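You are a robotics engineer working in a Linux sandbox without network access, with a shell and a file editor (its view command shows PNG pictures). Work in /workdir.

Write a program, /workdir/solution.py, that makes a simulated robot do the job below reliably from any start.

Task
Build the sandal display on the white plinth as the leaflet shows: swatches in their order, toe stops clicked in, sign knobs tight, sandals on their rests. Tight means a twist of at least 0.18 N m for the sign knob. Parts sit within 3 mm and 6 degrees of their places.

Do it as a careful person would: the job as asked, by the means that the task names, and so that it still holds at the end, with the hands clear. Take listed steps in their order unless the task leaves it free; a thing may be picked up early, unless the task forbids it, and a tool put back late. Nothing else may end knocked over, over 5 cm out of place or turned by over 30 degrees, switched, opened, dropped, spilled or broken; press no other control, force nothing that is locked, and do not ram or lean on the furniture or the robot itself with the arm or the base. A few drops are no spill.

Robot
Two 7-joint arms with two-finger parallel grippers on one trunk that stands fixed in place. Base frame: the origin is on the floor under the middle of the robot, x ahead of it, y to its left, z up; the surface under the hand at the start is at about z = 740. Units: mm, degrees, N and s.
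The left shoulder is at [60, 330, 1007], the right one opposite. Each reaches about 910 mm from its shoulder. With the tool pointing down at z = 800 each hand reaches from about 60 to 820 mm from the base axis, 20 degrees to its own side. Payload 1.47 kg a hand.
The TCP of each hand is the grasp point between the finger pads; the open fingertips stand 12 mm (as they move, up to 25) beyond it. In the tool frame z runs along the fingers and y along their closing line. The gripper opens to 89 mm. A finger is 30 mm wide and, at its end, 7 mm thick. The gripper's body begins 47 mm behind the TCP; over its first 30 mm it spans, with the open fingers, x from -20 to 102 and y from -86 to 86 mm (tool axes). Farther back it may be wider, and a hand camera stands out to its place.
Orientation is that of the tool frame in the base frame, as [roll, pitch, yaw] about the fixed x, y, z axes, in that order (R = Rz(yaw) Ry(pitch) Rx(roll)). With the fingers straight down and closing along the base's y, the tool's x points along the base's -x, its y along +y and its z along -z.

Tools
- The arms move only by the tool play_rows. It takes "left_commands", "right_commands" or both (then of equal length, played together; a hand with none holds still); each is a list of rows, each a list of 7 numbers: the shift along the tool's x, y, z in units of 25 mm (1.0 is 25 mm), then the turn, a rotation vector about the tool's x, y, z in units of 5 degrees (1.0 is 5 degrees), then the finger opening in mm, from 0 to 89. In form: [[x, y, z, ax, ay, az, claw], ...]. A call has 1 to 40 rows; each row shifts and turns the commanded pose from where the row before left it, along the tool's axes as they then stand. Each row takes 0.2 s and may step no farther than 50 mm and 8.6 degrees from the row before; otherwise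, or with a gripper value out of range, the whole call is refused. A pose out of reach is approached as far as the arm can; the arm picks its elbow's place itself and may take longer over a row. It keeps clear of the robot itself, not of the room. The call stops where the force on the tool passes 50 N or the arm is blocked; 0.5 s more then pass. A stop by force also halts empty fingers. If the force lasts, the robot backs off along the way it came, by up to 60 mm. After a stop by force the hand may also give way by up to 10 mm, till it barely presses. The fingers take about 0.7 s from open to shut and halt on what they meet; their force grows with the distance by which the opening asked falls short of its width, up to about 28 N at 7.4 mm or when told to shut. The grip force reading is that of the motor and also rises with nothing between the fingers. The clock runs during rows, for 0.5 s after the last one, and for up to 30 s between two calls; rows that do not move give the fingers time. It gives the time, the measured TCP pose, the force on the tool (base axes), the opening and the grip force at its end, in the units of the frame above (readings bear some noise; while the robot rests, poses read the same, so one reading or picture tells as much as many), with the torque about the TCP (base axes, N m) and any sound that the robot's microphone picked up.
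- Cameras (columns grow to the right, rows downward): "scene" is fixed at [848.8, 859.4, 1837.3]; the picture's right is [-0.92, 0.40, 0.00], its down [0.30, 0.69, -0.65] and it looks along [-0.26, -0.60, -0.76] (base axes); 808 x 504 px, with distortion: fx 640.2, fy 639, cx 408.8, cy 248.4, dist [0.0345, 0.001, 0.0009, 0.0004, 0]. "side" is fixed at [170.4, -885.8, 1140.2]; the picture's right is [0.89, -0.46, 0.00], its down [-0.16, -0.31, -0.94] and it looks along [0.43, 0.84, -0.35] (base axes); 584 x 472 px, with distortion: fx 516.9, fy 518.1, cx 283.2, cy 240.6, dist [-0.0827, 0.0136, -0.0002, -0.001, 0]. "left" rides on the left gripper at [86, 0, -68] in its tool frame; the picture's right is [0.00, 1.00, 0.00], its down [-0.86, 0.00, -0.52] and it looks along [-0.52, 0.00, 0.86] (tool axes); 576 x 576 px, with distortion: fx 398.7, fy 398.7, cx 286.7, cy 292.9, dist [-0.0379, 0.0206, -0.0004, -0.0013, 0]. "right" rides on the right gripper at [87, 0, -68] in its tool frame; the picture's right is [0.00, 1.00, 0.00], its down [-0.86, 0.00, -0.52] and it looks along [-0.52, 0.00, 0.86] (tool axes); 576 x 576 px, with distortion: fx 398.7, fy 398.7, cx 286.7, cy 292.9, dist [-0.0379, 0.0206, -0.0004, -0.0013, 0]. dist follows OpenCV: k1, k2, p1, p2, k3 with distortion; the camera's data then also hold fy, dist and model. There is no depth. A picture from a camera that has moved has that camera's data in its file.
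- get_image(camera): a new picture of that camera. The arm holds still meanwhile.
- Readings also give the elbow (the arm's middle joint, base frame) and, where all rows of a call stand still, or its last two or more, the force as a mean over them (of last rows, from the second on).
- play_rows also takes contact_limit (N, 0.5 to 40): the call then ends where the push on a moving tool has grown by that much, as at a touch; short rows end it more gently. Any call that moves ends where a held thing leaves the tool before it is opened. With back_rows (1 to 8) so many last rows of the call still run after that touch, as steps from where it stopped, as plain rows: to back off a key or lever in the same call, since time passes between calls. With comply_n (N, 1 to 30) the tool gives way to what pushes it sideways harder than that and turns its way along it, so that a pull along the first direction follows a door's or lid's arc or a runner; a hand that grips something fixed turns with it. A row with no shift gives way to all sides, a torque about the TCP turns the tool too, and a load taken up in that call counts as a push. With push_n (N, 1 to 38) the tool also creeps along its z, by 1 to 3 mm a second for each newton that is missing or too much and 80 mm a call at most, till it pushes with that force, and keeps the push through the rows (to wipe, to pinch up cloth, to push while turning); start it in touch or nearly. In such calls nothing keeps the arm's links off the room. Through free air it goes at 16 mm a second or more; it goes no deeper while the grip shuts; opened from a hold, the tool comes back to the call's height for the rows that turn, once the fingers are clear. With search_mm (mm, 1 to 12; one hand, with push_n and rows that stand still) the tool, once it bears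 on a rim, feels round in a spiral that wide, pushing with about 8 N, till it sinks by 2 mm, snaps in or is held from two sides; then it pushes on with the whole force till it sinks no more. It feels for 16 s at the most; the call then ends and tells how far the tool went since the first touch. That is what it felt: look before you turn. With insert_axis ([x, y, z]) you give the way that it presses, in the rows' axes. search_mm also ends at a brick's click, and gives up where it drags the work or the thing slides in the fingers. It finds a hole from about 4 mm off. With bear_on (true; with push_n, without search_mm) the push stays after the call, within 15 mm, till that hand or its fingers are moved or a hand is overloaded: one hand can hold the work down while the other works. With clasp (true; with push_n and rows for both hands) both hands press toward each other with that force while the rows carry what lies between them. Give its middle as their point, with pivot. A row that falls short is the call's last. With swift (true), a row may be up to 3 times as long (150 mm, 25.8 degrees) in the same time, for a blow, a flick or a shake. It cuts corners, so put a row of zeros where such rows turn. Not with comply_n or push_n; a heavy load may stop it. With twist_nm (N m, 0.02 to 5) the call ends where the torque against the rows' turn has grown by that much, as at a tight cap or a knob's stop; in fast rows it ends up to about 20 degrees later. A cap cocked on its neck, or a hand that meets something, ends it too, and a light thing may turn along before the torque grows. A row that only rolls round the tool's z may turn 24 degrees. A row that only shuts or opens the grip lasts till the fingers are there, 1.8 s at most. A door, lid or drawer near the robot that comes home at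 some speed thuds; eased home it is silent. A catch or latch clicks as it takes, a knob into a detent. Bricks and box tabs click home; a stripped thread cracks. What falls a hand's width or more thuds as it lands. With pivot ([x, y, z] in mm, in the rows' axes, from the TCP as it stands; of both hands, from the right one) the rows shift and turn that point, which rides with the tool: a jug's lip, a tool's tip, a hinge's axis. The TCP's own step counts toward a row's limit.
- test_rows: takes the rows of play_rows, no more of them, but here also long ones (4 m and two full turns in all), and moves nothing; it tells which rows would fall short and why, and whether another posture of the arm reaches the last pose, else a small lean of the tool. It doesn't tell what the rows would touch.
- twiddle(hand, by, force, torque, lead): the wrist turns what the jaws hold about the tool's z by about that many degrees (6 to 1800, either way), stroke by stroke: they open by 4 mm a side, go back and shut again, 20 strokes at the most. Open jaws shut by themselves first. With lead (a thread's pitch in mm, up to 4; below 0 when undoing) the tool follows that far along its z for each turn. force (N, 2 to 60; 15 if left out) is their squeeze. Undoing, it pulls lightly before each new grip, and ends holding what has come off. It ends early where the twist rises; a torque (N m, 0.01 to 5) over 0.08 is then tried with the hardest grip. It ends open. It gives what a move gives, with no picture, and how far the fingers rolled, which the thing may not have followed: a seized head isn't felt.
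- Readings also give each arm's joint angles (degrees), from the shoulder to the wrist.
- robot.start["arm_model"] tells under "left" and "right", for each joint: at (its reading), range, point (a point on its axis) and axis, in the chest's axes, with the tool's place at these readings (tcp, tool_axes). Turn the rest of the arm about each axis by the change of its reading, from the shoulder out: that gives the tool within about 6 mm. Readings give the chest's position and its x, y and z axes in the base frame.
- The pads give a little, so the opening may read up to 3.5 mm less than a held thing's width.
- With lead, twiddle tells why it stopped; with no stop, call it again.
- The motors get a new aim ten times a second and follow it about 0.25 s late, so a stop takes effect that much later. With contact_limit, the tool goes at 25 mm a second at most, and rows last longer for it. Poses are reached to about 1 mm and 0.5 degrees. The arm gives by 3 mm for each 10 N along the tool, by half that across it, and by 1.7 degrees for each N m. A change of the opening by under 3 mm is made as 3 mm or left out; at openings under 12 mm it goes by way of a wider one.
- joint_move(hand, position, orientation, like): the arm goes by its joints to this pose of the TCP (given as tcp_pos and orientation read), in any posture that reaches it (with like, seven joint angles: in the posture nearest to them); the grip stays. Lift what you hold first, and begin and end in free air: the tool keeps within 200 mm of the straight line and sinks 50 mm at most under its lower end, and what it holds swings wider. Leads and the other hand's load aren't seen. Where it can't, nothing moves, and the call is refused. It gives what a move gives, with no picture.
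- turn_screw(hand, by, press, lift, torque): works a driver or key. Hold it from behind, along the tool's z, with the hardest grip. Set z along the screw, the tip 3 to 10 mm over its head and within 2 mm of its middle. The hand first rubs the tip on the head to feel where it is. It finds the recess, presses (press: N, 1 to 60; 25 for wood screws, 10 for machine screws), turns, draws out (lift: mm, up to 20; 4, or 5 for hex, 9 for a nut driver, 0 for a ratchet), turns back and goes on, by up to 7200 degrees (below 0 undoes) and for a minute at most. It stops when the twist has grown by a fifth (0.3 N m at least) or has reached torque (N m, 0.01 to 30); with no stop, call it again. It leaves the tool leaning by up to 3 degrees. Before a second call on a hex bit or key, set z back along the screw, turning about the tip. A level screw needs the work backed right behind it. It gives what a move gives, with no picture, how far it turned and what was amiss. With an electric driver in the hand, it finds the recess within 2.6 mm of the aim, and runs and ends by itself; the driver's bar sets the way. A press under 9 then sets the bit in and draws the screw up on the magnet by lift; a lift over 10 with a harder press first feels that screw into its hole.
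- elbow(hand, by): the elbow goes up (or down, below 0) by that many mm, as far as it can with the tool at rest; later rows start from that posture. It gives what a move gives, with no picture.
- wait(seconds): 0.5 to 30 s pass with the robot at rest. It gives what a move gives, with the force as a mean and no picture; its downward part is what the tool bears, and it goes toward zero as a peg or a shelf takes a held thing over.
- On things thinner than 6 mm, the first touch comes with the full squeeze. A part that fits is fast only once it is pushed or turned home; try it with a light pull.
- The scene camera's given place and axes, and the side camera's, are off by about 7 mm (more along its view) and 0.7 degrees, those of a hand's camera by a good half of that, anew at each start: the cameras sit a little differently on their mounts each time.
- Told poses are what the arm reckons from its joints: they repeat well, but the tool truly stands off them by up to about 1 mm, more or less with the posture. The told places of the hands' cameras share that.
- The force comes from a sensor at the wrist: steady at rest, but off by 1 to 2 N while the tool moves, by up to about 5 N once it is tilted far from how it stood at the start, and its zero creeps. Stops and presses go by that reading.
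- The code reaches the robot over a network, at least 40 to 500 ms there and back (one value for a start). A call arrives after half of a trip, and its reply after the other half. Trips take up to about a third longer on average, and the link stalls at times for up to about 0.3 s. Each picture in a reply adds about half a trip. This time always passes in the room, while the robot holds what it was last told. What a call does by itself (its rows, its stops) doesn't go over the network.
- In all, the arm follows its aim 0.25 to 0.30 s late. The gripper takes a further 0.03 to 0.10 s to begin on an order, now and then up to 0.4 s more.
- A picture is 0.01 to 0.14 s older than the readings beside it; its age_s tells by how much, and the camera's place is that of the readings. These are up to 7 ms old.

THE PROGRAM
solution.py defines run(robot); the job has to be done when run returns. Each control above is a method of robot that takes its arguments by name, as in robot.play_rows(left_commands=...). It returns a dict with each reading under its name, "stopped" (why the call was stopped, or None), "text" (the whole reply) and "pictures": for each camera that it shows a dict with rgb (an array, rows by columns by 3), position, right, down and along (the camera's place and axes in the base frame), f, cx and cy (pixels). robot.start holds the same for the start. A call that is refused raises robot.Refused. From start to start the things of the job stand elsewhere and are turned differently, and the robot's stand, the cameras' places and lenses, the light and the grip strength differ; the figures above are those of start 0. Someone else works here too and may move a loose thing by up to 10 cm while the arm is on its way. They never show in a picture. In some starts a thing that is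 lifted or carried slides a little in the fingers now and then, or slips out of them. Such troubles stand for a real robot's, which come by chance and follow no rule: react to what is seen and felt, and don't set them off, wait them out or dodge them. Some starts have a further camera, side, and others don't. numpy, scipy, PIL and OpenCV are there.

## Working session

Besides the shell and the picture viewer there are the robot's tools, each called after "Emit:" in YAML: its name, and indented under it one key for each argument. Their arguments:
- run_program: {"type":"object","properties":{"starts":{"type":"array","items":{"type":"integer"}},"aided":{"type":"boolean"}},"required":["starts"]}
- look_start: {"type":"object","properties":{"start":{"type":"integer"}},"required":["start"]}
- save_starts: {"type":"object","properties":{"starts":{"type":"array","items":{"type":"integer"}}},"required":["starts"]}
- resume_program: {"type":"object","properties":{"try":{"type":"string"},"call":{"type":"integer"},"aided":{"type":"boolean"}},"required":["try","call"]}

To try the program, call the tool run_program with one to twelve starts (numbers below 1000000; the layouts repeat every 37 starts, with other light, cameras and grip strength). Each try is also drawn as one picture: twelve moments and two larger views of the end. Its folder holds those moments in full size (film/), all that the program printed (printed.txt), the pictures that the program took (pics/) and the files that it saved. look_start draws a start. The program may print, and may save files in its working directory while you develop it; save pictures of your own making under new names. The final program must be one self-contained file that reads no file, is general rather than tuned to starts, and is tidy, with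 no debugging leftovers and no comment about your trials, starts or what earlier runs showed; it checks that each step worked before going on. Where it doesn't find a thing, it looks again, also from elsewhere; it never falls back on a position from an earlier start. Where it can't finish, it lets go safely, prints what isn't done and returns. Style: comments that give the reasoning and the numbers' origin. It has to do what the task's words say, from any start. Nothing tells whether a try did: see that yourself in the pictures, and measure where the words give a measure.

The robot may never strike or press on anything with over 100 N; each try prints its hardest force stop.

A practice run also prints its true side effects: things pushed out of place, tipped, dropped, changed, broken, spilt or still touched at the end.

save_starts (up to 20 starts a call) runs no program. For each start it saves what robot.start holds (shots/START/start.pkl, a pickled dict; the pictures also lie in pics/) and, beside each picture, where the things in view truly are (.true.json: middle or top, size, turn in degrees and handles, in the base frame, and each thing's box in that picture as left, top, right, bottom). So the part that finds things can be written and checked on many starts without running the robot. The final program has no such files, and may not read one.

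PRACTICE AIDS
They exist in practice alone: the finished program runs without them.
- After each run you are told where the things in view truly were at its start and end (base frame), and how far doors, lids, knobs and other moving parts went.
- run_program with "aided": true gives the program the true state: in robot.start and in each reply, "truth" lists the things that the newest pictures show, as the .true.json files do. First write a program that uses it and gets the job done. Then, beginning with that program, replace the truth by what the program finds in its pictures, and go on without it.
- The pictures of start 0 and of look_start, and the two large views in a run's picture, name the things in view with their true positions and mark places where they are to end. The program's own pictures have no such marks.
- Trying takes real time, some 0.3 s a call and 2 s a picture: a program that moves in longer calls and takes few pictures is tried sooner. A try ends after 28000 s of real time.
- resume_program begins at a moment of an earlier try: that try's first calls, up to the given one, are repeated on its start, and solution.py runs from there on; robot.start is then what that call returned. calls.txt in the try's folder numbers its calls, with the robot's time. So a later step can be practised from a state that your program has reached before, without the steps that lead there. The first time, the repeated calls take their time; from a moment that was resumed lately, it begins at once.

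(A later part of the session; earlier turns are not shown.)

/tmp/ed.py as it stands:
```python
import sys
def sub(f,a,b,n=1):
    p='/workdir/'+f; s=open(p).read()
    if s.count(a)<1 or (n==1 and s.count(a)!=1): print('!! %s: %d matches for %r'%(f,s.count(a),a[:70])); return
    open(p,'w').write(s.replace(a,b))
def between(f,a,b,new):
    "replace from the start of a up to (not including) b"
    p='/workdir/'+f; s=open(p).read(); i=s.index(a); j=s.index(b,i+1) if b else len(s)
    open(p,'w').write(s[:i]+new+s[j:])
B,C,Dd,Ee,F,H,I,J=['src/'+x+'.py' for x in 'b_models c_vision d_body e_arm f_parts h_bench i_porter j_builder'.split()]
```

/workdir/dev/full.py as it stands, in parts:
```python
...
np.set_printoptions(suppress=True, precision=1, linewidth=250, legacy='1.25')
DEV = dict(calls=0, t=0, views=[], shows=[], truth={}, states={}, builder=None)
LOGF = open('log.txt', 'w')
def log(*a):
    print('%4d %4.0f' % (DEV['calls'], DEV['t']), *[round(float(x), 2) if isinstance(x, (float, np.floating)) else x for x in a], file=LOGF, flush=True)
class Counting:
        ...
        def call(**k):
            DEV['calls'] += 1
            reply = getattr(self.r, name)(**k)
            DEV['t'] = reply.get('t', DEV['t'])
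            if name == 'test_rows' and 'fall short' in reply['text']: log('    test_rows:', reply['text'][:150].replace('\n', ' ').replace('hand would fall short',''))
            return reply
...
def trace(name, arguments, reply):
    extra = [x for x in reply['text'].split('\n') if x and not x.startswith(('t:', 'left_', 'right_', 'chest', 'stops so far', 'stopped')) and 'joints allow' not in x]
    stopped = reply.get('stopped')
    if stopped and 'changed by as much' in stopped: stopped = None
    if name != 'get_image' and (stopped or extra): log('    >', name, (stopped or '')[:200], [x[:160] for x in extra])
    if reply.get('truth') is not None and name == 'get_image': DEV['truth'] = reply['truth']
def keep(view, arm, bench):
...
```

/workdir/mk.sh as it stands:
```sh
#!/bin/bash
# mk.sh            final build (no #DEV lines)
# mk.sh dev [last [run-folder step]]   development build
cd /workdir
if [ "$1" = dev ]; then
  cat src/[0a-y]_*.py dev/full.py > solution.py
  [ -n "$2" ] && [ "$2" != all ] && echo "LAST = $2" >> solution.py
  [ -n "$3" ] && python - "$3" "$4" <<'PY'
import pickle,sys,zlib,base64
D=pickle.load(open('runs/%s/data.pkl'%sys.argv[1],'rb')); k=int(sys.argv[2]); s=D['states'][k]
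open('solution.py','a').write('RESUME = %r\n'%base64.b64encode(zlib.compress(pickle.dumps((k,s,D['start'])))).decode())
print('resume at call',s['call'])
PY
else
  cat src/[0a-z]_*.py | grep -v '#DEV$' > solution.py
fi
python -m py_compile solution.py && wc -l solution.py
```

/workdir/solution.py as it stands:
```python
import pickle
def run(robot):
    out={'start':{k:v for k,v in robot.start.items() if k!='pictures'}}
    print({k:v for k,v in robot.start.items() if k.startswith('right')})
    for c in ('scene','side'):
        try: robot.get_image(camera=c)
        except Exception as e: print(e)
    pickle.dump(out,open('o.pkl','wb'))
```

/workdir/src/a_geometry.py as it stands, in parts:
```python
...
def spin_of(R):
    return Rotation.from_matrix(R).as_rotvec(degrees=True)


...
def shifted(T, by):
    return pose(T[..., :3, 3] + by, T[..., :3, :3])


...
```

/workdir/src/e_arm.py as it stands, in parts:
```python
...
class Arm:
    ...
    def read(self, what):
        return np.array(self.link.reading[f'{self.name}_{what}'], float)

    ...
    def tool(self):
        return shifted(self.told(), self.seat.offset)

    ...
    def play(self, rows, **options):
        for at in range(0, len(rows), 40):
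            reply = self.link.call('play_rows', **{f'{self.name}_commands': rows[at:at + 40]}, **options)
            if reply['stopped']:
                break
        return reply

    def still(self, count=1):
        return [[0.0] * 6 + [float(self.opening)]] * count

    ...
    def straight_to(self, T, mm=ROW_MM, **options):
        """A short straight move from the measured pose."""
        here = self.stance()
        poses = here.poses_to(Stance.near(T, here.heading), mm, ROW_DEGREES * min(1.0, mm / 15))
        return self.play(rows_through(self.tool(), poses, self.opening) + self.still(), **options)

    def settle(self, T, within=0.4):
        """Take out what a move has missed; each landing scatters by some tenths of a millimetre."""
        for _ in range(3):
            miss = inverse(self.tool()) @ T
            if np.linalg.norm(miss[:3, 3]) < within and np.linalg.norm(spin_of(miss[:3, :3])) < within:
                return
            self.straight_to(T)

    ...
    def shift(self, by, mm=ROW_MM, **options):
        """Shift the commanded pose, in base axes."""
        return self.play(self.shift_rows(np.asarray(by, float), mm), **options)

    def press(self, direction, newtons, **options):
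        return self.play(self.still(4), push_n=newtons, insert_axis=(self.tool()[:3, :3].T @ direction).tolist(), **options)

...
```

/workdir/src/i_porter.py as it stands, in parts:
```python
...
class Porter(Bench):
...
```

View /workdir/v/a.png

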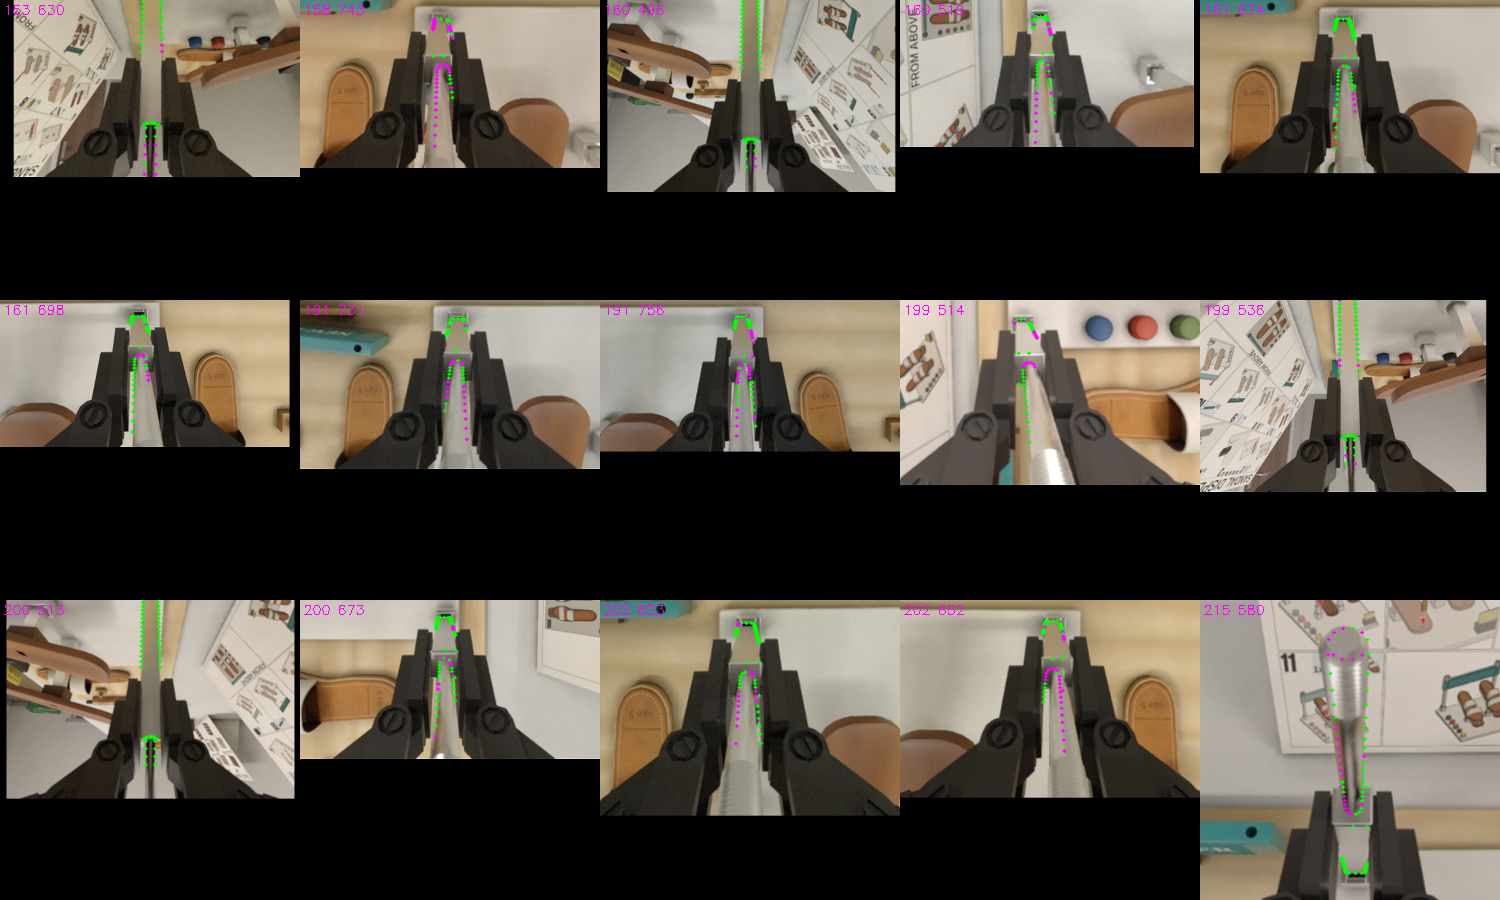

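```bash
cd /workdir; python - <<'EOF'
exec(open('/tmp/ed.py').read())
sub('dev/full.py',"DEV = dict(calls=0, t=0, views=[], shows=[], truth={}, states={}, builder=None)","DEV = dict(calls=0, t=0, views=[], shows=[], truth={}, states={}, builder=None, moves=[])")
sub('dev/full.py',"""    if reply.get('truth') is not None""","""    if name in ('play_rows', 'elbow', 'joint_move'): DEV['moves'].append((DEV['calls'], name, arguments, {k: v for k, v in reply.items() if k.endswith(('angles', 'elbow', 'tcp_pos', 'orientation', 'stopped'))}))
    if reply.get('truth') is not None""")
sub('dev/full.py',"""    extra = [x for x in reply['text'].split('\\n') if x and not x.startswith(('t:', 'left_', 'right_', 'chest', 'stops so far', 'stopped'))""","""    extra = [x for x in reply['text'].split('\\n') if x and not x.startswith(('t:', 'left_', 'right_', 'chest', 'stops so far', 'stopped', 'hardest'))""")
EOF
cat > dev/exp.py <<'EOF'

_lower = Porter.lower
np.set_printoptions(precision=2)
def board(b):
    arm = b.left if not b.left.part else b.right
    t = arm.link.call('get_image', camera='scene')['truth']
    return [x['centre'][:2] for x in t if 'pole' in x['name'] or 'post' in x['name']]
def lower(self, arm, tool, axis, place):
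    if not place.depth or arm.part.name in DONE: return _lower(self, arm, tool, axis, place)
    DONE.add(arm.part.name)
    def short(): return (arm.tool() - tool)[:3, 3] @ axis
    def state(): return (arm.tool() - tool)[:3, 3], spin_of(arm.tool()[:3, :3] @ tool[:3, :3].T), arm.read('contact_force')
    depth = place.depth; log('board', board(self))
    for off, comply in (((1.3, 0), 0), ((-1.3, 0), 2), ((0, 1.3), 2), ((0, -1.3), 1), ((2, 0), 1), ((-1.5, 1.5), 2), ((0, -3), 2)):
        mouth = shifted(tool, axis * (depth + 4) + (*off, 0))
        arm.straight_to(mouth, mm=8, contact_limit=6); arm.settle(mouth)
        arm.play(arm.still(3)); zero = arm.read('contact_force')
        arm.shift(axis * (depth - 6 - short()), 1.5, contact_limit=TOUCH)
        log('EXP', arm.part.name, off, comply, 'touch', *state(), 'zero', zero)
        t = DEV['t']
        if short() > depth - 3:
            arm.press(-axis, 8, **({'comply_n': comply} if comply else {})); log('     press %.0fs' % (DEV['t'] - t), *state())
        if short() > depth - 3:
            arm.press(-axis, 9, search_mm=4); log('     search %.0fs' % (DEV['t'] - t), *state())
        arm.shift(axis * (depth + 4 - short()), 6)
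    log('board', board(self))
    return _lower(self, arm, tool, axis, place)
DONE = {'green swatch', 'black swatch', 'yellow swatch', 'long post', 'right shoe rest'}
Porter.lower = lower
EOF
./mk.sh dev 11 027_start196 1; cat dev/exp.py >> solution.py
```

```text
resume at call 79
2659 solution.py
```

```bash
cd /workdir; ls; wc -l src/* dev/*; cat dev/exp.py; ls runs | tail -20
```

```text
__pycache__
dev
mk.sh
pics
runs
shots
solution.py
src
start0
v
   150 src/a_geometry.py
   263 src/b_models.py
   336 src/c_vision.py
    98 src/d_body.py
   306 src/e_arm.py
   352 src/f_parts.py
   413 src/h_bench.py
   350 src/i_porter.py
   302 src/j_builder.py
    14 src/z_run.py
    36 dev/ba.py
    29 dev/exp.py
    87 dev/full.py
    40 dev/geo.py
    15 dev/ins.py
    67 dev/lib.py
    31 dev/meas.py
    78 dev/mini.py
    79 dev/mock.py
     1 dev/mockall.sh
    35 dev/opt.py
    34 dev/run_survey.py
    10 dev/shows.py
  3126 total

_lower = Porter.lower
np.set_printoptions(precision=2)
def board(b):
    arm = b.left if not b.left.part else b.right
    t = arm.link.call('get_image', camera='scene')['truth']
    return [x['centre'][:2] for x in t if 'pole' in x['name'] or 'post' in x['name']]
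def lower(self, arm, tool, axis, place):
    if not place.depth or arm.part.name in DONE: return _lower(self, arm, tool, axis, place)
    DONE.add(arm.part.name)
    def short(): return (arm.tool() - tool)[:3, 3] @ axis
    def state(): return (arm.tool() - tool)[:3, 3], spin_of(arm.tool()[:3, :3] @ tool[:3, :3].T), arm.read('contact_force')
    depth = place.depth; log('board', board(self))
    for off, comply in (((1.3, 0), 0), ((-1.3, 0), 2), ((0, 1.3), 2), ((0, -1.3), 1), ((2, 0), 1), ((-1.5, 1.5), 2), ((0, -3), 2)):
        mouth = shifted(tool, axis * (depth + 4) + (*off, 0))
        arm.straight_to(mouth, mm=8, contact_limit=6); arm.settle(mouth)
        arm.play(arm.still(3)); zero = arm.read('contact_force')
        arm.shift(axis * (depth - 6 - short()), 1.5, contact_limit=TOUCH)
        log('EXP', arm.part.name, off, comply, 'touch', *state(), 'zero', zero)
        t = DEV['t']
        if short() > depth - 3:
            arm.press(-axis, 8, **({'comply_n': comply} if comply else {})); log('     press %.0fs' % (DEV['t'] - t), *state())
        if short() > depth - 3:
            arm.press(-axis, 9, search_mm=4); log('     search %.0fs' % (DEV['t'] - t), *state())
        arm.shift(axis * (depth + 4 - short()), 6)
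    log('board', board(self))
    return _lower(self, arm, tool, axis, place)
DONE = {'green swatch', 'black swatch', 'yellow swatch', 'long post', 'right shoe rest'}
Porter.lower = lower
025_start158
025_start160
025_start161
025_start164
025_start167
026_start148
026_start151
026_start156
026_start164
026_start167
027_start191
027_start196
027_start199
027_start200
027_start202
027_start206
027_start215
027_start216
027_start220
028_start202
```

Emit:
resume_program:
  try: "027_start196"
  call: 79
  aided: true

```text
start 196: the program ran to its end; ended at 1250 s after 629 calls; force stops 0; side effects: none; picture: runs/029_start196/film.png
truly, at the start (base frame, mm): yellow leather swatch middle [762.0, -254.0, 761.0], turned 108.0 degrees; black leather swatch middle [798.0, -378.0, 752.0], turned -172.0 degrees; green leather swatch middle [725.0, -474.0, 761.0], turned 165.0 degrees; red leather swatch middle [503.0, -533.0, 752.0], turned -148.0 degrees; blue leather swatch middle [716.0, -385.0, 761.0], turned -49.0 degrees; ticket holder middle [673.0, -510.0, 758.0], turned 93.0 degrees; display ticket middle [453.0, 352.0, 773.0], turned -90.0 degrees; short post middle [615.0, 355.0, 787.0], turned 90.0 degrees; shoe rest middle [564.0, 270.0, 781.0], turned -180.0 degrees; sign pole middle [670.0, 355.0, 853.0], turned 90.0 degrees; chalk two-strap sandal middle [565.0, 166.0, 774.0], turned -180.0 degrees; long post middle [615.0, -465.0, 802.0], turned 90.0 degrees; shoe rest middle [564.0, -380.0, 781.0], turned -180.0 degrees; sign pole middle [670.0, -465.0, 853.0], turned 90.0 degrees; chalk two-strap sandal middle [565.0, -275.0, 774.0], turned -180.0 degrees; display sign middle [753.0, 250.0, 777.0], turned -90.0 degrees
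truly, at the end (base frame, mm): yellow leather swatch middle [468.0, 66.0, 769.0], turned 106.0 degrees; black leather swatch middle [514.0, 67.0, 769.0], turned -166.0 degrees; green leather swatch middle [561.0, 67.0, 769.0], turned 158.0 degrees; red leather swatch middle [607.0, 67.0, 769.0], turned -141.0 degrees; blue leather swatch middle [654.0, 68.0, 773.0], turned -40.0 degrees; ticket holder middle [464.0, -171.0, 770.0], turned 90.0 degrees; display ticket middle [465.0, -170.0, 793.0], turned -90.0 degrees; short post middle [593.0, -6.0, 802.0], turned 90.0 degrees; shoe rest middle [571.0, -6.0, 839.0], turned -180.0 degrees; sign pole middle [670.0, 355.0, 853.0], turned 90.0 degrees; chalk two-strap sandal middle [566.0, 166.0, 774.0], turned -180.0 degrees; long post middle [595.0, -105.0, 816.0], turned 90.0 degrees; shoe rest middle [565.0, -380.0, 781.0], turned -180.0 degrees; sign pole middle [671.0, -465.0, 853.0], turned 90.0 degrees; chalk two-strap sandal middle [566.0, -275.0, 774.0], turned -180.0 degrees; display sign middle [753.0, 250.0, 777.0], turned -90.0 degrees
DONE cpu 25 t 1250 calls 708
```

```bash
cd /workdir; cat runs/029_start196/log.txt | cut -c1-220 | head -150
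```

```text
  79    0 ===== 1 swatch 1 of 5
  86  163 examine blue swatch [('blue swatch', 0.72, 0), ('blue swatch', 0.71, 1)]
  86  163 doubles [208. 186.]
  93  176 examine blue swatch [('blue swatch', 0.77, 0), ('blue swatch', 0.75, 0)]
  93  176 doubles [288. 267.]
  98  188 examine blue swatch [('blue swatch', 0.78, 0), ('blue swatch', 0.76, 0)]
  98  188 doubles [376. 338.]
  98  188 located blue swatch (array([ 121.3, -330.3,   -4.4]), 0.2, -85.6, '{err [ 0.63  0.11 -0.6 ] tilt 0/0 yaw -86/-49}')
  98  188 miss blue swatch 457.0 0.1 {err [ 0.63  0.11 -0.6 ] tilt 0/0 yaw -86/-49}
  99  188 plan blue swatch right 4.7 grip 26 [-4.39  0.   37.62] 10 open 42.0 headings 6 12 way True
 103  196 confirm blue swatch 0.71 234.24 [-0.09 -0.21  0.2 ] [ 0.16 -0.3   0.01]
 105  201 gripped blue swatch 25.9 26 {err [ 0.48 -0.14 -0.4 ] tilt 0/0 yaw 4/-49}
 109  207 in hand blue swatch  0.26 0.2 0.27 205 [-0.35  0.1   0.15] -0.2 {err [ 0.14  1.13 -0.73] tilt 0/1 yaw 15/-39} {err [-0.15  0.95 -0.94] tilt 0/1 yaw 15/-39}
 110  207 board [[615.0, 355.0], [670.0, 355.0], [615.0, -465.0], [670.0, -465.0]]
 116  215 EXP blue swatch (1.3, 0) 0 touch [ 0.92 -0.4   7.46] [ 0.12  0.1  -0.08] [-0.6 -0.5 -0.1] zero [-0.3 -0.5 -0.3]
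 117  217      press 2s [ 0.82 -0.2   7.36] [ 0.07 -0.12 -0.2 ] [-5.4 -3.6  7.9]
 118  225     > play_rows stopped in row 4 (right hand): it sank and bears again, or is held from two sides; the commanded pose is now the measured one ['the right tool went since the first touch: [-2.2, -0.2, -7.5]']
 118  225      search 10s [-1.38 -0.3  -0.04] [ 1.71 -1.21  1.84] [-0.3 -0.2  0.5]
 125  235 EXP blue swatch (-1.3, 0) 2 touch [-1.18  0.5   6.26] [-0.14 -0.07  0.07] [0.  0.3 0.1] zero [-0.3 -0.7 -0.6]
 126  236      press 2s [-1.18  0.7  -0.24] [-0.12 -0.17 -0.03] [-2.7 -1.3  5.2]
 133  246 EXP blue swatch (0, 1.3) 2 touch [-0.98  1.3   1.66] [0.31 0.15 0.05] [-0.6 -0.7 -0.3] zero [-0.2 -0.5 -0.4]
 138  253 EXP blue swatch (0, -1.3) 1 touch [-0.38 -0.1   6.86] [-0.07 -0.36  0.07] [ 0.  -0.1 -0.3] zero [-0.3 -0.5 -0.4]
 139  254      press 2s [-0.08  0.4   6.36] [ 0.03 -0.34 -0.42] [-3.2 -1.4  8.1]
 140  258     > play_rows stopped in row 4 (right hand): it sank and bears again, or is held from two sides; the commanded pose is now the measured one ['the right tool went since the first touch: [-1.2, -0.4, -6.7]']
 140  258      search 5s [-1.08 -0.1  -0.34] [ 1.2  -0.54 -0.22] [0.2 0.2 0.3]
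 146  266 EXP blue swatch (2, 0) 1 touch [2.32 0.4  7.96] [-0.08  0.05 -0.22] [-0.5 -0.6  0.2] zero [-0.1 -0.4 -0.1]
 147  268      press 2s [2.42 0.7  7.76] [ 0.17 -0.51 -0.3 ] [-1.  -1.4  5.7]
 148  277     > play_rows stopped in row 4 (right hand): it sank and bears again, or is held from two sides; the commanded pose is now the measured one ['the right tool went since the first touch: [-7.4, -1.5, -5.0]']
 148  277      search 11s [-5.18 -0.8   2.26] [ 0.63 -0.7  -0.43] [0.  0.1 0.3]
 153  284 EXP blue swatch (-1.5, 1.5) 2 touch [-1.58  1.3   5.56] [0.28 0.25 0.05] [-0.1 -0.5 -0.1] zero [-0.3 -0.5 -0.1]
 154  286      press 2s [-1.48  1.1   5.46] [0.55 0.01 0.09] [-2.8 -2.7  6.9]
 155  296     > play_rows stopped in row 4 (right hand): it sank and bears again, or is held from two sides; the commanded pose is now the measured one ['the right tool went since the first touch: [-2.7, -2.1, -3.0]']
 155  296      search 12s [-3.88 -0.7   2.36] [ 1.61 -1.09 -3.26] [-0.5 -0.4  1.2]
 162  305 EXP blue swatch (0, -3) 2 touch [ 0.12 -3.    8.26] [-0.16 -0.39 -0.15] [-0.2 -0.3  0.4] zero [-0.4 -0.6 -0.4]
 163  306      press 2s [ 0.12 -1.9   7.36] [-0.08 -0.68 -0.15] [-1.8 -0.6  7.5]
 164  316     > play_rows stopped in row 4 (right hand): it sank and bears again, or is held from two sides; the commanded pose is now the measured one ['the right tool went since the first touch: [-2.6, 0.0, -5.1]']
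 164  316      search 11s [-2.48 -1.8   2.16] [ 2.77 -2.43 -1.48] [-0.2 -0.1  0.9]
 166  317 board [[615.0, 355.0], [670.0, 355.0], [615.0, -465.0], [670.0, -465.0]]
 171  324   touch 3.0 of 8.0 [-0.6 -0.7  0.1]
 172  326   seated 2.9 [-0.88  0.4   2.86] [-1.  -1.   0.4]
 175  329 confirm blue swatch 0.49 140.13 [-0.97 -0.4   0.46] [ 0.3  -0.28  0.04]
 175  329 miss blue swatch 1.2 0.4 {err [-1.71 -0.68 -4.13] tilt 0/27 yaw 15/-40}
 175  329 ===== 2 swatch 2 of 5
 182  338 examine red swatch [('red swatch', 0.89, 1), ('red swatch', 0.88, 1)]
 182  338 doubles [289. 223.]
 182  338 located red swatch (array([ -92.3, -479.4,  -13.4]), 1.1, -9.3, '{err [ 0.03 -1.02 -0.36] tilt 1/0 yaw -9/-148}')
 182  338 miss red swatch 611.2 1.1 {err [ 0.03 -1.02 -0.36] tilt 1/0 yaw -9/-148}
 183  338 plan red swatch right 3.0 grip 26 [ 0.   0.  35.3] 0 open 42.0 headings -53 -45 way True
 186  344 confirm red swatch 0.86 243.82 [0.37 0.05 0.12] [-0.13 -0.1  -0.02]
 189  349 gripped red swatch 25.9 26 {err [ 0.38 -0.94 -0.24] tilt 1/0 yaw -54/-148}
 193  356 in hand red swatch  0.39 1.5 0.44 215 [-1.08  0.42  1.49] -5.4 {err [0.67 0.53 0.05] tilt 0/1 yaw -45/-139} {err [-0.38  1.   -1.45] tilt 5/1 yaw -45/-139}
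 194  356 board [[615.0, 355.0], [670.0, 355.0], [615.0, -465.0], [670.0, -465.0]]
 200  364 EXP red swatch (1.3, 0) 0 touch [1.1  0.4  2.62] [ 0.12 -0.38  0.4 ] [-0.2 -0.2 -0.4] zero [-0.3 -0.2 -0.3]
 207  373 EXP red swatch (-1.3, 0) 2 touch [-0.9   0.5   7.42] [ 0.12 -0.38  0.4 ] [ 0.4 -0.1  0.1] zero [-0.2 -0.2  0. ]
 208  375      press 2s [-0.4  -0.3   0.82] [ 0.19 -0.59  0.4 ] [ 2.5 -0.1  0.1]
 215  384 EXP red swatch (0, 1.3) 2 touch [-0.1   1.4   7.12] [ 0.12 -0.38  0.1 ] [-0.3 -0.2 -0.1] zero [-0.3 -0.3 -0.2]
 216  385      press 2s [-0.8   0.2   0.32] [ 0.05 -0.16  0.1 ] [-0.6 -1.4  5.4]
 223  395 EXP red swatch (0, -1.3) 1 touch [ 0.6  -0.6   6.82] [-0.03  0.05  0.1 ] [0.1 0.  0.2] zero [-0.3 -0.4 -0.4]
 224  396      press 2s [-0.   -0.3   0.12] [0.19 0.12 0.2 ] [-3.  -0.7  5.9]
 231  405 EXP red swatch (2, 0) 1 touch [ 2.1  -0.1   8.12] [-0.1  -0.45 -0.3 ] [-0.4 -0.1  0.1] zero [-0.1 -0.2 -0.3]
 232  407      press 2s [ 2.1  -0.    8.02] [ 0.11 -0.94 -0.4 ] [-0.7 -1.1  7.2]
 233  414     > play_rows stopped in row 4 (right hand): it sank and bears again, or is held from two sides; the commanded pose is now the measured one ['the right tool went since the first touch: [-3.0, -0.1, -7.6]']
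 233  414      search 9s [-1.   -0.2   0.12] [0.68 0.2  1.  ] [0.1 0.3 0.8]
 240  423 EXP red swatch (-1.5, 1.5) 2 touch [-1.5   1.4   6.92] [-0.02 -0.23  0.  ] [-0.1  0.   0.3] zero [-0.2 -0.1 -0.4]
 241  424      press 2s [-1.2   0.9   0.52] [ 0.05 -0.31  0.  ] [-0.2 -2.2  5.8]
 248  433 EXP red swatch (0, -3) 2 touch [ 0.1  -3.2   7.62] [0.12 0.33 0.  ] [-0.6 -0.2  0.5] zero [-0.6 -0.1 -0.1]
 249  435      press 2s [ 0.1  -3.1   7.62] [0.05 0.26 0.  ] [-2.3 -1.7  7.9]
 250  440     > play_rows stopped in row 4 (right hand): it sank and bears again, or is held from two sides; the commanded pose is now the measured one ['the right tool went since the first touch: [-0.9, 3.1, -7.4]']
 250  440      search 7s [-0.8  -0.    0.42] [ 1.18 -0.02  0.1 ] [-1.4 -0.5  1.7]
 252  442 board [[615.0, 355.0], [670.0, 355.0], [615.0, -465.0], [670.0, -465.0]]
 257  449   touch 5.8 of 8.0 [-0.4 -0.1  0.1]
 258  455     > play_rows stopped in row 4 (right hand): it sank and bears again, or is held from two sides; the commanded pose is now the measured one ['the right tool went since the first touch: [-0.7, 0.0, -5.9]']
 258  455   search -0.1 [-1.1   0.1  -0.08]
 258  455   seated -0.1 [-1.1   0.1  -0.08] [-0.2  0.1  0.4]
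 261  457 confirm red swatch 0.76 142.49 [-1.49 -1.06  0.33] [ 0.32 -0.4  -0.29]
 261  457 miss red swatch 2.0 0.5 {err [-0.26 -0.34 -0.24] tilt 0/0 yaw -45/-141}
 261  457 ===== 3 swatch 3 of 5
 268  468 examine green swatch [('green swatch', 0.86, 1), ('green swatch', 0.84, 1)]
 268  468 doubles [219. 179.]
 268  468 located green swatch (array([ 130. , -419.3,   -4.1]), 1.3, 140.3, '{err [ 0.33  0.03 -0.25] tilt 1/0 yaw 140/165}')
 268  468 miss green swatch 565.8 1.4 {err [ 0.33  0.03 -0.25] tilt 1/0 yaw 140/165}
 269  468 plan green swatch right 8.0 grip 26 [ 6.  0. 38.] 0 open 42.0 headings 21 15 way True
 274  480 confirm green swatch 0.74 238.58 [ 0.74 -0.02 -0.1 ] [-0.4  -0.38  0.31]
 277  486 gripped green swatch 25.9 26 {err [ 0.98  0.09 -0.35] tilt 1/0 yaw 21/165}
 281  494 in hand green swatch  0.53 -0.8 0.53 202 [ 0.4   0.41 -0.76] 0.7 {err [-0.34  0.43 -1.17] tilt 0/1 yaw 15/159} {err [ 0.14  0.13 -0.41] tilt 1/1 yaw 15/159}
 286  501   touch 7.9 of 8.0 [-0.7 -0.1  0.1]
 287  507     > play_rows stopped in row 4 (right hand): it sank and bears again, or is held from two sides; the commanded pose is now the measured one ['the right tool went since the first touch: [-1.2, -0.6, -7.6]']
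 287  507   search 0.4 [-1.08 -0.16  0.42]
 287  507   seated 0.4 [-1.08 -0.16  0.42] [-0.4  0.6  0.6]
 290  510 confirm green swatch 0.73 138.89 [-0.2  -1.02  0.38] [ 0.15 -0.06  0.35]
 290  510 miss green swatch 1.1 0.2 {err [ 0.11 -0.27 -0.17] tilt 0/0 yaw 15/158}
 290  510 ===== 4 swatch 4 of 5
 297  521 examine black swatch [('black swatch', 0.6, 2), ('black swatch', 0.59, 2), ('black swatch', 0.18, 11), ('right sign knob', 0.42, 1)]
 297  521 doubles [161. 122.]
 297  521 located black swatch (array([ 203.2, -323.2,  -13.2]), 2.4, -51.3, '{err [ 0.47  0.22 -0.44] tilt 2/0 yaw -51/-172}')
 297  521 miss black swatch 527.7 2.4 {err [ 0.47  0.22 -0.44] tilt 2/0 yaw -51/-172}
 298  521 plan black swatch right 7.0 grip 26 [ 3.95  0.   38.94] 15 open 42.0 headings -9 -12 way True
 302  531 confirm black swatch 0.59 225.13 [-0.06 -0.29 -0.01] [0.71 0.12 0.04]
 304  535 gripped black swatch 25.9 26 {err [ 0.43 -0.22 -0.45] tilt 2/0 yaw -6/-172}
 308  541 in hand black swatch  0.51 0.4 0.5 210 [-0.33  0.52  0.31] -0.9 {err [-0.06  0.08 -0.95] tilt 0/2 yaw 0/-165} {err [-0.3  -0.44 -1.33] tilt 1/2 yaw 0/-165}
 313  548   touch 7.3 of 8.0 [-0.7 -0.9  0. ]
 314  552     > play_rows stopped in row 4 (right hand): it sank and bears again, or is held from two sides; the commanded pose is now the measured one ['the right tool went since the first touch: [-1.7, -0.2, -6.8]']
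 314  552   search 0.5 [-1.99 -0.27  0.48]
 314  552   seated 0.5 [-1.99 -0.27  0.48] [-0.3  0.4  0.9]
 317  555 confirm black swatch 0.71 139.93 [-1.54 -0.93  0.59] [ 0.37 -0.48  0.01]
 317  555 miss black swatch 2.0 0.6 {err [ 0.68 -0.22  0.06] tilt 1/0 yaw 0/-166}
 317  555 ===== 5 swatch 5 of 5
 324  566 examine yellow swatch [('yellow swatch', 0.67, 1), ('yellow swatch', 0.66, 1)]
 324  566 doubles [171. 128.]
 324  566 located yellow swatch (array([ 167.6, -199.3,   -4.5]), 0.8, -88.8, '{err [ 0.95  0.07 -0.79] tilt 1/0 yaw -89/108}')
 324  566 miss yellow swatch 435.0 0.8 {err [ 0.95  0.07 -0.79] tilt 1/0 yaw -89/108}
 325  566 plan yellow swatch right 4.2 grip 26 [ 4.39  0.   37.62] 10 open 42.0 headings 146 140 way True
 328  570 confirm yellow swatch 0.67 246.16 [-0.32  0.28  0.03] [ 0.02  0.12 -0.4 ]
 330  575 gripped yellow swatch 25.5 26 {err [ 0.66  0.34 -0.77] tilt 1/0 yaw 151/108}
 334  581 in hand yellow swatch  0.61 -1.1 0.72 193 [ 0.8  -0.27 -1.21] -1.6 {err [ 0.52  0.54 -1.14] tilt 0/1 yaw 150/107} {err [-0.48  0.8  -0.08] tilt 2/1 yaw 150/107}
 337  586   touch 6.5 of 8.0 [-0.6 -0.3  0. ]
 338  588     > play_rows stopped in row 4 (right hand): it sank and bears again, or is held from two sides; the commanded pose is now the measured one ['the right tool went since the first touch: [-0.8, -0.5, -6.4]']
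 338  588   search -0.0 [-0.89 -0.23 -0.01]
 338  588   seated -0.0 [-0.89 -0.23 -0.01] [-0.4  0.6 -0.1]
 341  591 confirm yellow swatch 0.71 142.64 [-1.27 -0.98 -0.25] [ 0.26 -0.08  0.41]
 341  591 miss yellow swatch 1.7 0.3 {err [ 1.03 -0.25 -0.76] tilt 0/0 yaw 150/106}
 341  591 ===== 6 ticket holder
 351  609 examine ticket holder [('ticket holder', 0.3, 91), ('ticket holder', 0.44, 15), ('ticket holder', 0.27, 6), ('ticket holder', 0.22, 89), ('right sign knob', 0.18, 79)]
 351  609 doubles [322. -23.  87. -23.]
 351  609 located ticket holder (array([  78.1, -456. ,   -8.4]), 14.6, 1.1, '{err [ 0.38  0.38 -1.52] tilt 15/14 yaw 1/92}')
 351  609 miss ticket holder 401.3 14.7 {err [ 0.38  0.38 -1.52] tilt 15/14 yaw 1/92}
 352  609 plan ticket holder right 0.3 grip 24 [ 0.    0.   35.81] 0 open 40.0 headings -79 -75 way True
 355  619 confirm ticket holder 0.61 590.6 [-0.21  0.01 -0.  ] [-0.12 -0.36  0.35]
 359  626 gripped ticket holder 24.1 24 {err [ 0.11  0.41 -1.51] tilt 15/14 yaw -179/92}
 363  633 in hand ticket holder  0.6 0.9 0.65 536 [-2.17  0.68  0.93] -1.3 {err [ 0.25 -0.01 -1.55] tilt 0/1 yaw -165/105} {err [-0.95  1.92 -2.47] tilt 2/1 yaw -165/105}
 368  640   touch -0.9 of 0.0 [-0.6  0.2  0.2]
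 368  640   seated -0.9 [ 1.06  0.03 -0.89] [-0.6  0.2  0.2]
 371  643 confirm ticket holder 0.69 660.97 [ 0.21 -0.17 -0.24] [0.03 0.   0.23]
 371  643 miss ticket holder 73.2 15.2 {err [-0.48  0.2  -0.6 ] tilt 0/0 yaw -165/105}
 372  643 plan ticket holder right 0.9 grip 24 [ 0.    0.   38.31] 0 open 40.0 headings -75 -90 way True
 375  646 confirm ticket holder 0.71 654.52 [ 0.09 -0.21 -0.21] [-0.23 -0.2  -0.07]
 377  651 gripped ticket holder 24.1 24 {err [-0.43  0.04 -0.81] tilt 0/0 yaw -165/105}
 381  654 in hand ticket holder  0.59 1.6 0.65 544 [-1.48  0.54  1.62] -2.0 {err [-0.05  0.12 -1.11] tilt 0/1 yaw -180/90} {err [-0.6   1.6  -2.74] tilt 2/1 yaw -180/90}
 382  654 board [[615.0, 355.0], [670.0, 355.0], [615.0, -465.0], [670.0, -465.0]]
 388  662 EXP ticket holder (1.3, 0) 0 touch [0.26 0.01 6.41] [-0.15  0.08 -0.1 ] [-1.1 -0.4 -0.2] zero [-0.8 -0.1 -0.5]
 389  664      press 2s [ 0.46 -0.19  6.21] [ 0.15 -0.02 -0.1 ] [-3.7 -2.1  6.6]
 390  668     > play_rows stopped in row 4 (right hand): it sank and bears again, or is held from two sides; the commanded pose is now the measured one ['the right tool went since the first touch: [-1.4, -0.8, -6.8]']
 390  668      search 6s [-0.54 -1.09 -0.49] [-0.66 -0.72 -0.29] [-0.3  0.6  0.6]
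 397  678 EXP ticket holder (-1.3, 0) 2 touch [-0.44  0.11  6.41] [-0.15 -0.22  0.  ] [-0.7 -0.2  0. ] zero [-0.8  0.2 -0.6]
 398  679      press 2s [-0.54 -0.19  6.11] [ 0.15 -0.52  0.  ] [-1.  -0.5  4.7]
 399  697     > play_rows  ['the right tool went since the first touch: [1.8, -0.2, 0.0]']
 399  697      search 20s [ 1.16 -0.39 -0.39] [-0.66  1.18  0.39] [-5.2  1.7  3.9]
 406  706 EXP ticket holder (0, 1.3) 2 touch [0.26 1.51 6.81] [ 0.05  0.08 -0.3 ] [-0.8 -0.1  0. ] zero [-1.  -0.1 -0.4]
 407  708      press 2s [0.36 1.11 6.51] [ 0.85 -0.12  0.1 ] [-0.4  0.5  3.8]
 408  715     > play_rows stopped in row 4 (right hand): it sank and bears again, or is held from two sides; the commanded pose is now the measured one ['the right tool went since the first touch: [0.2, -2.5, -7.3]']
```

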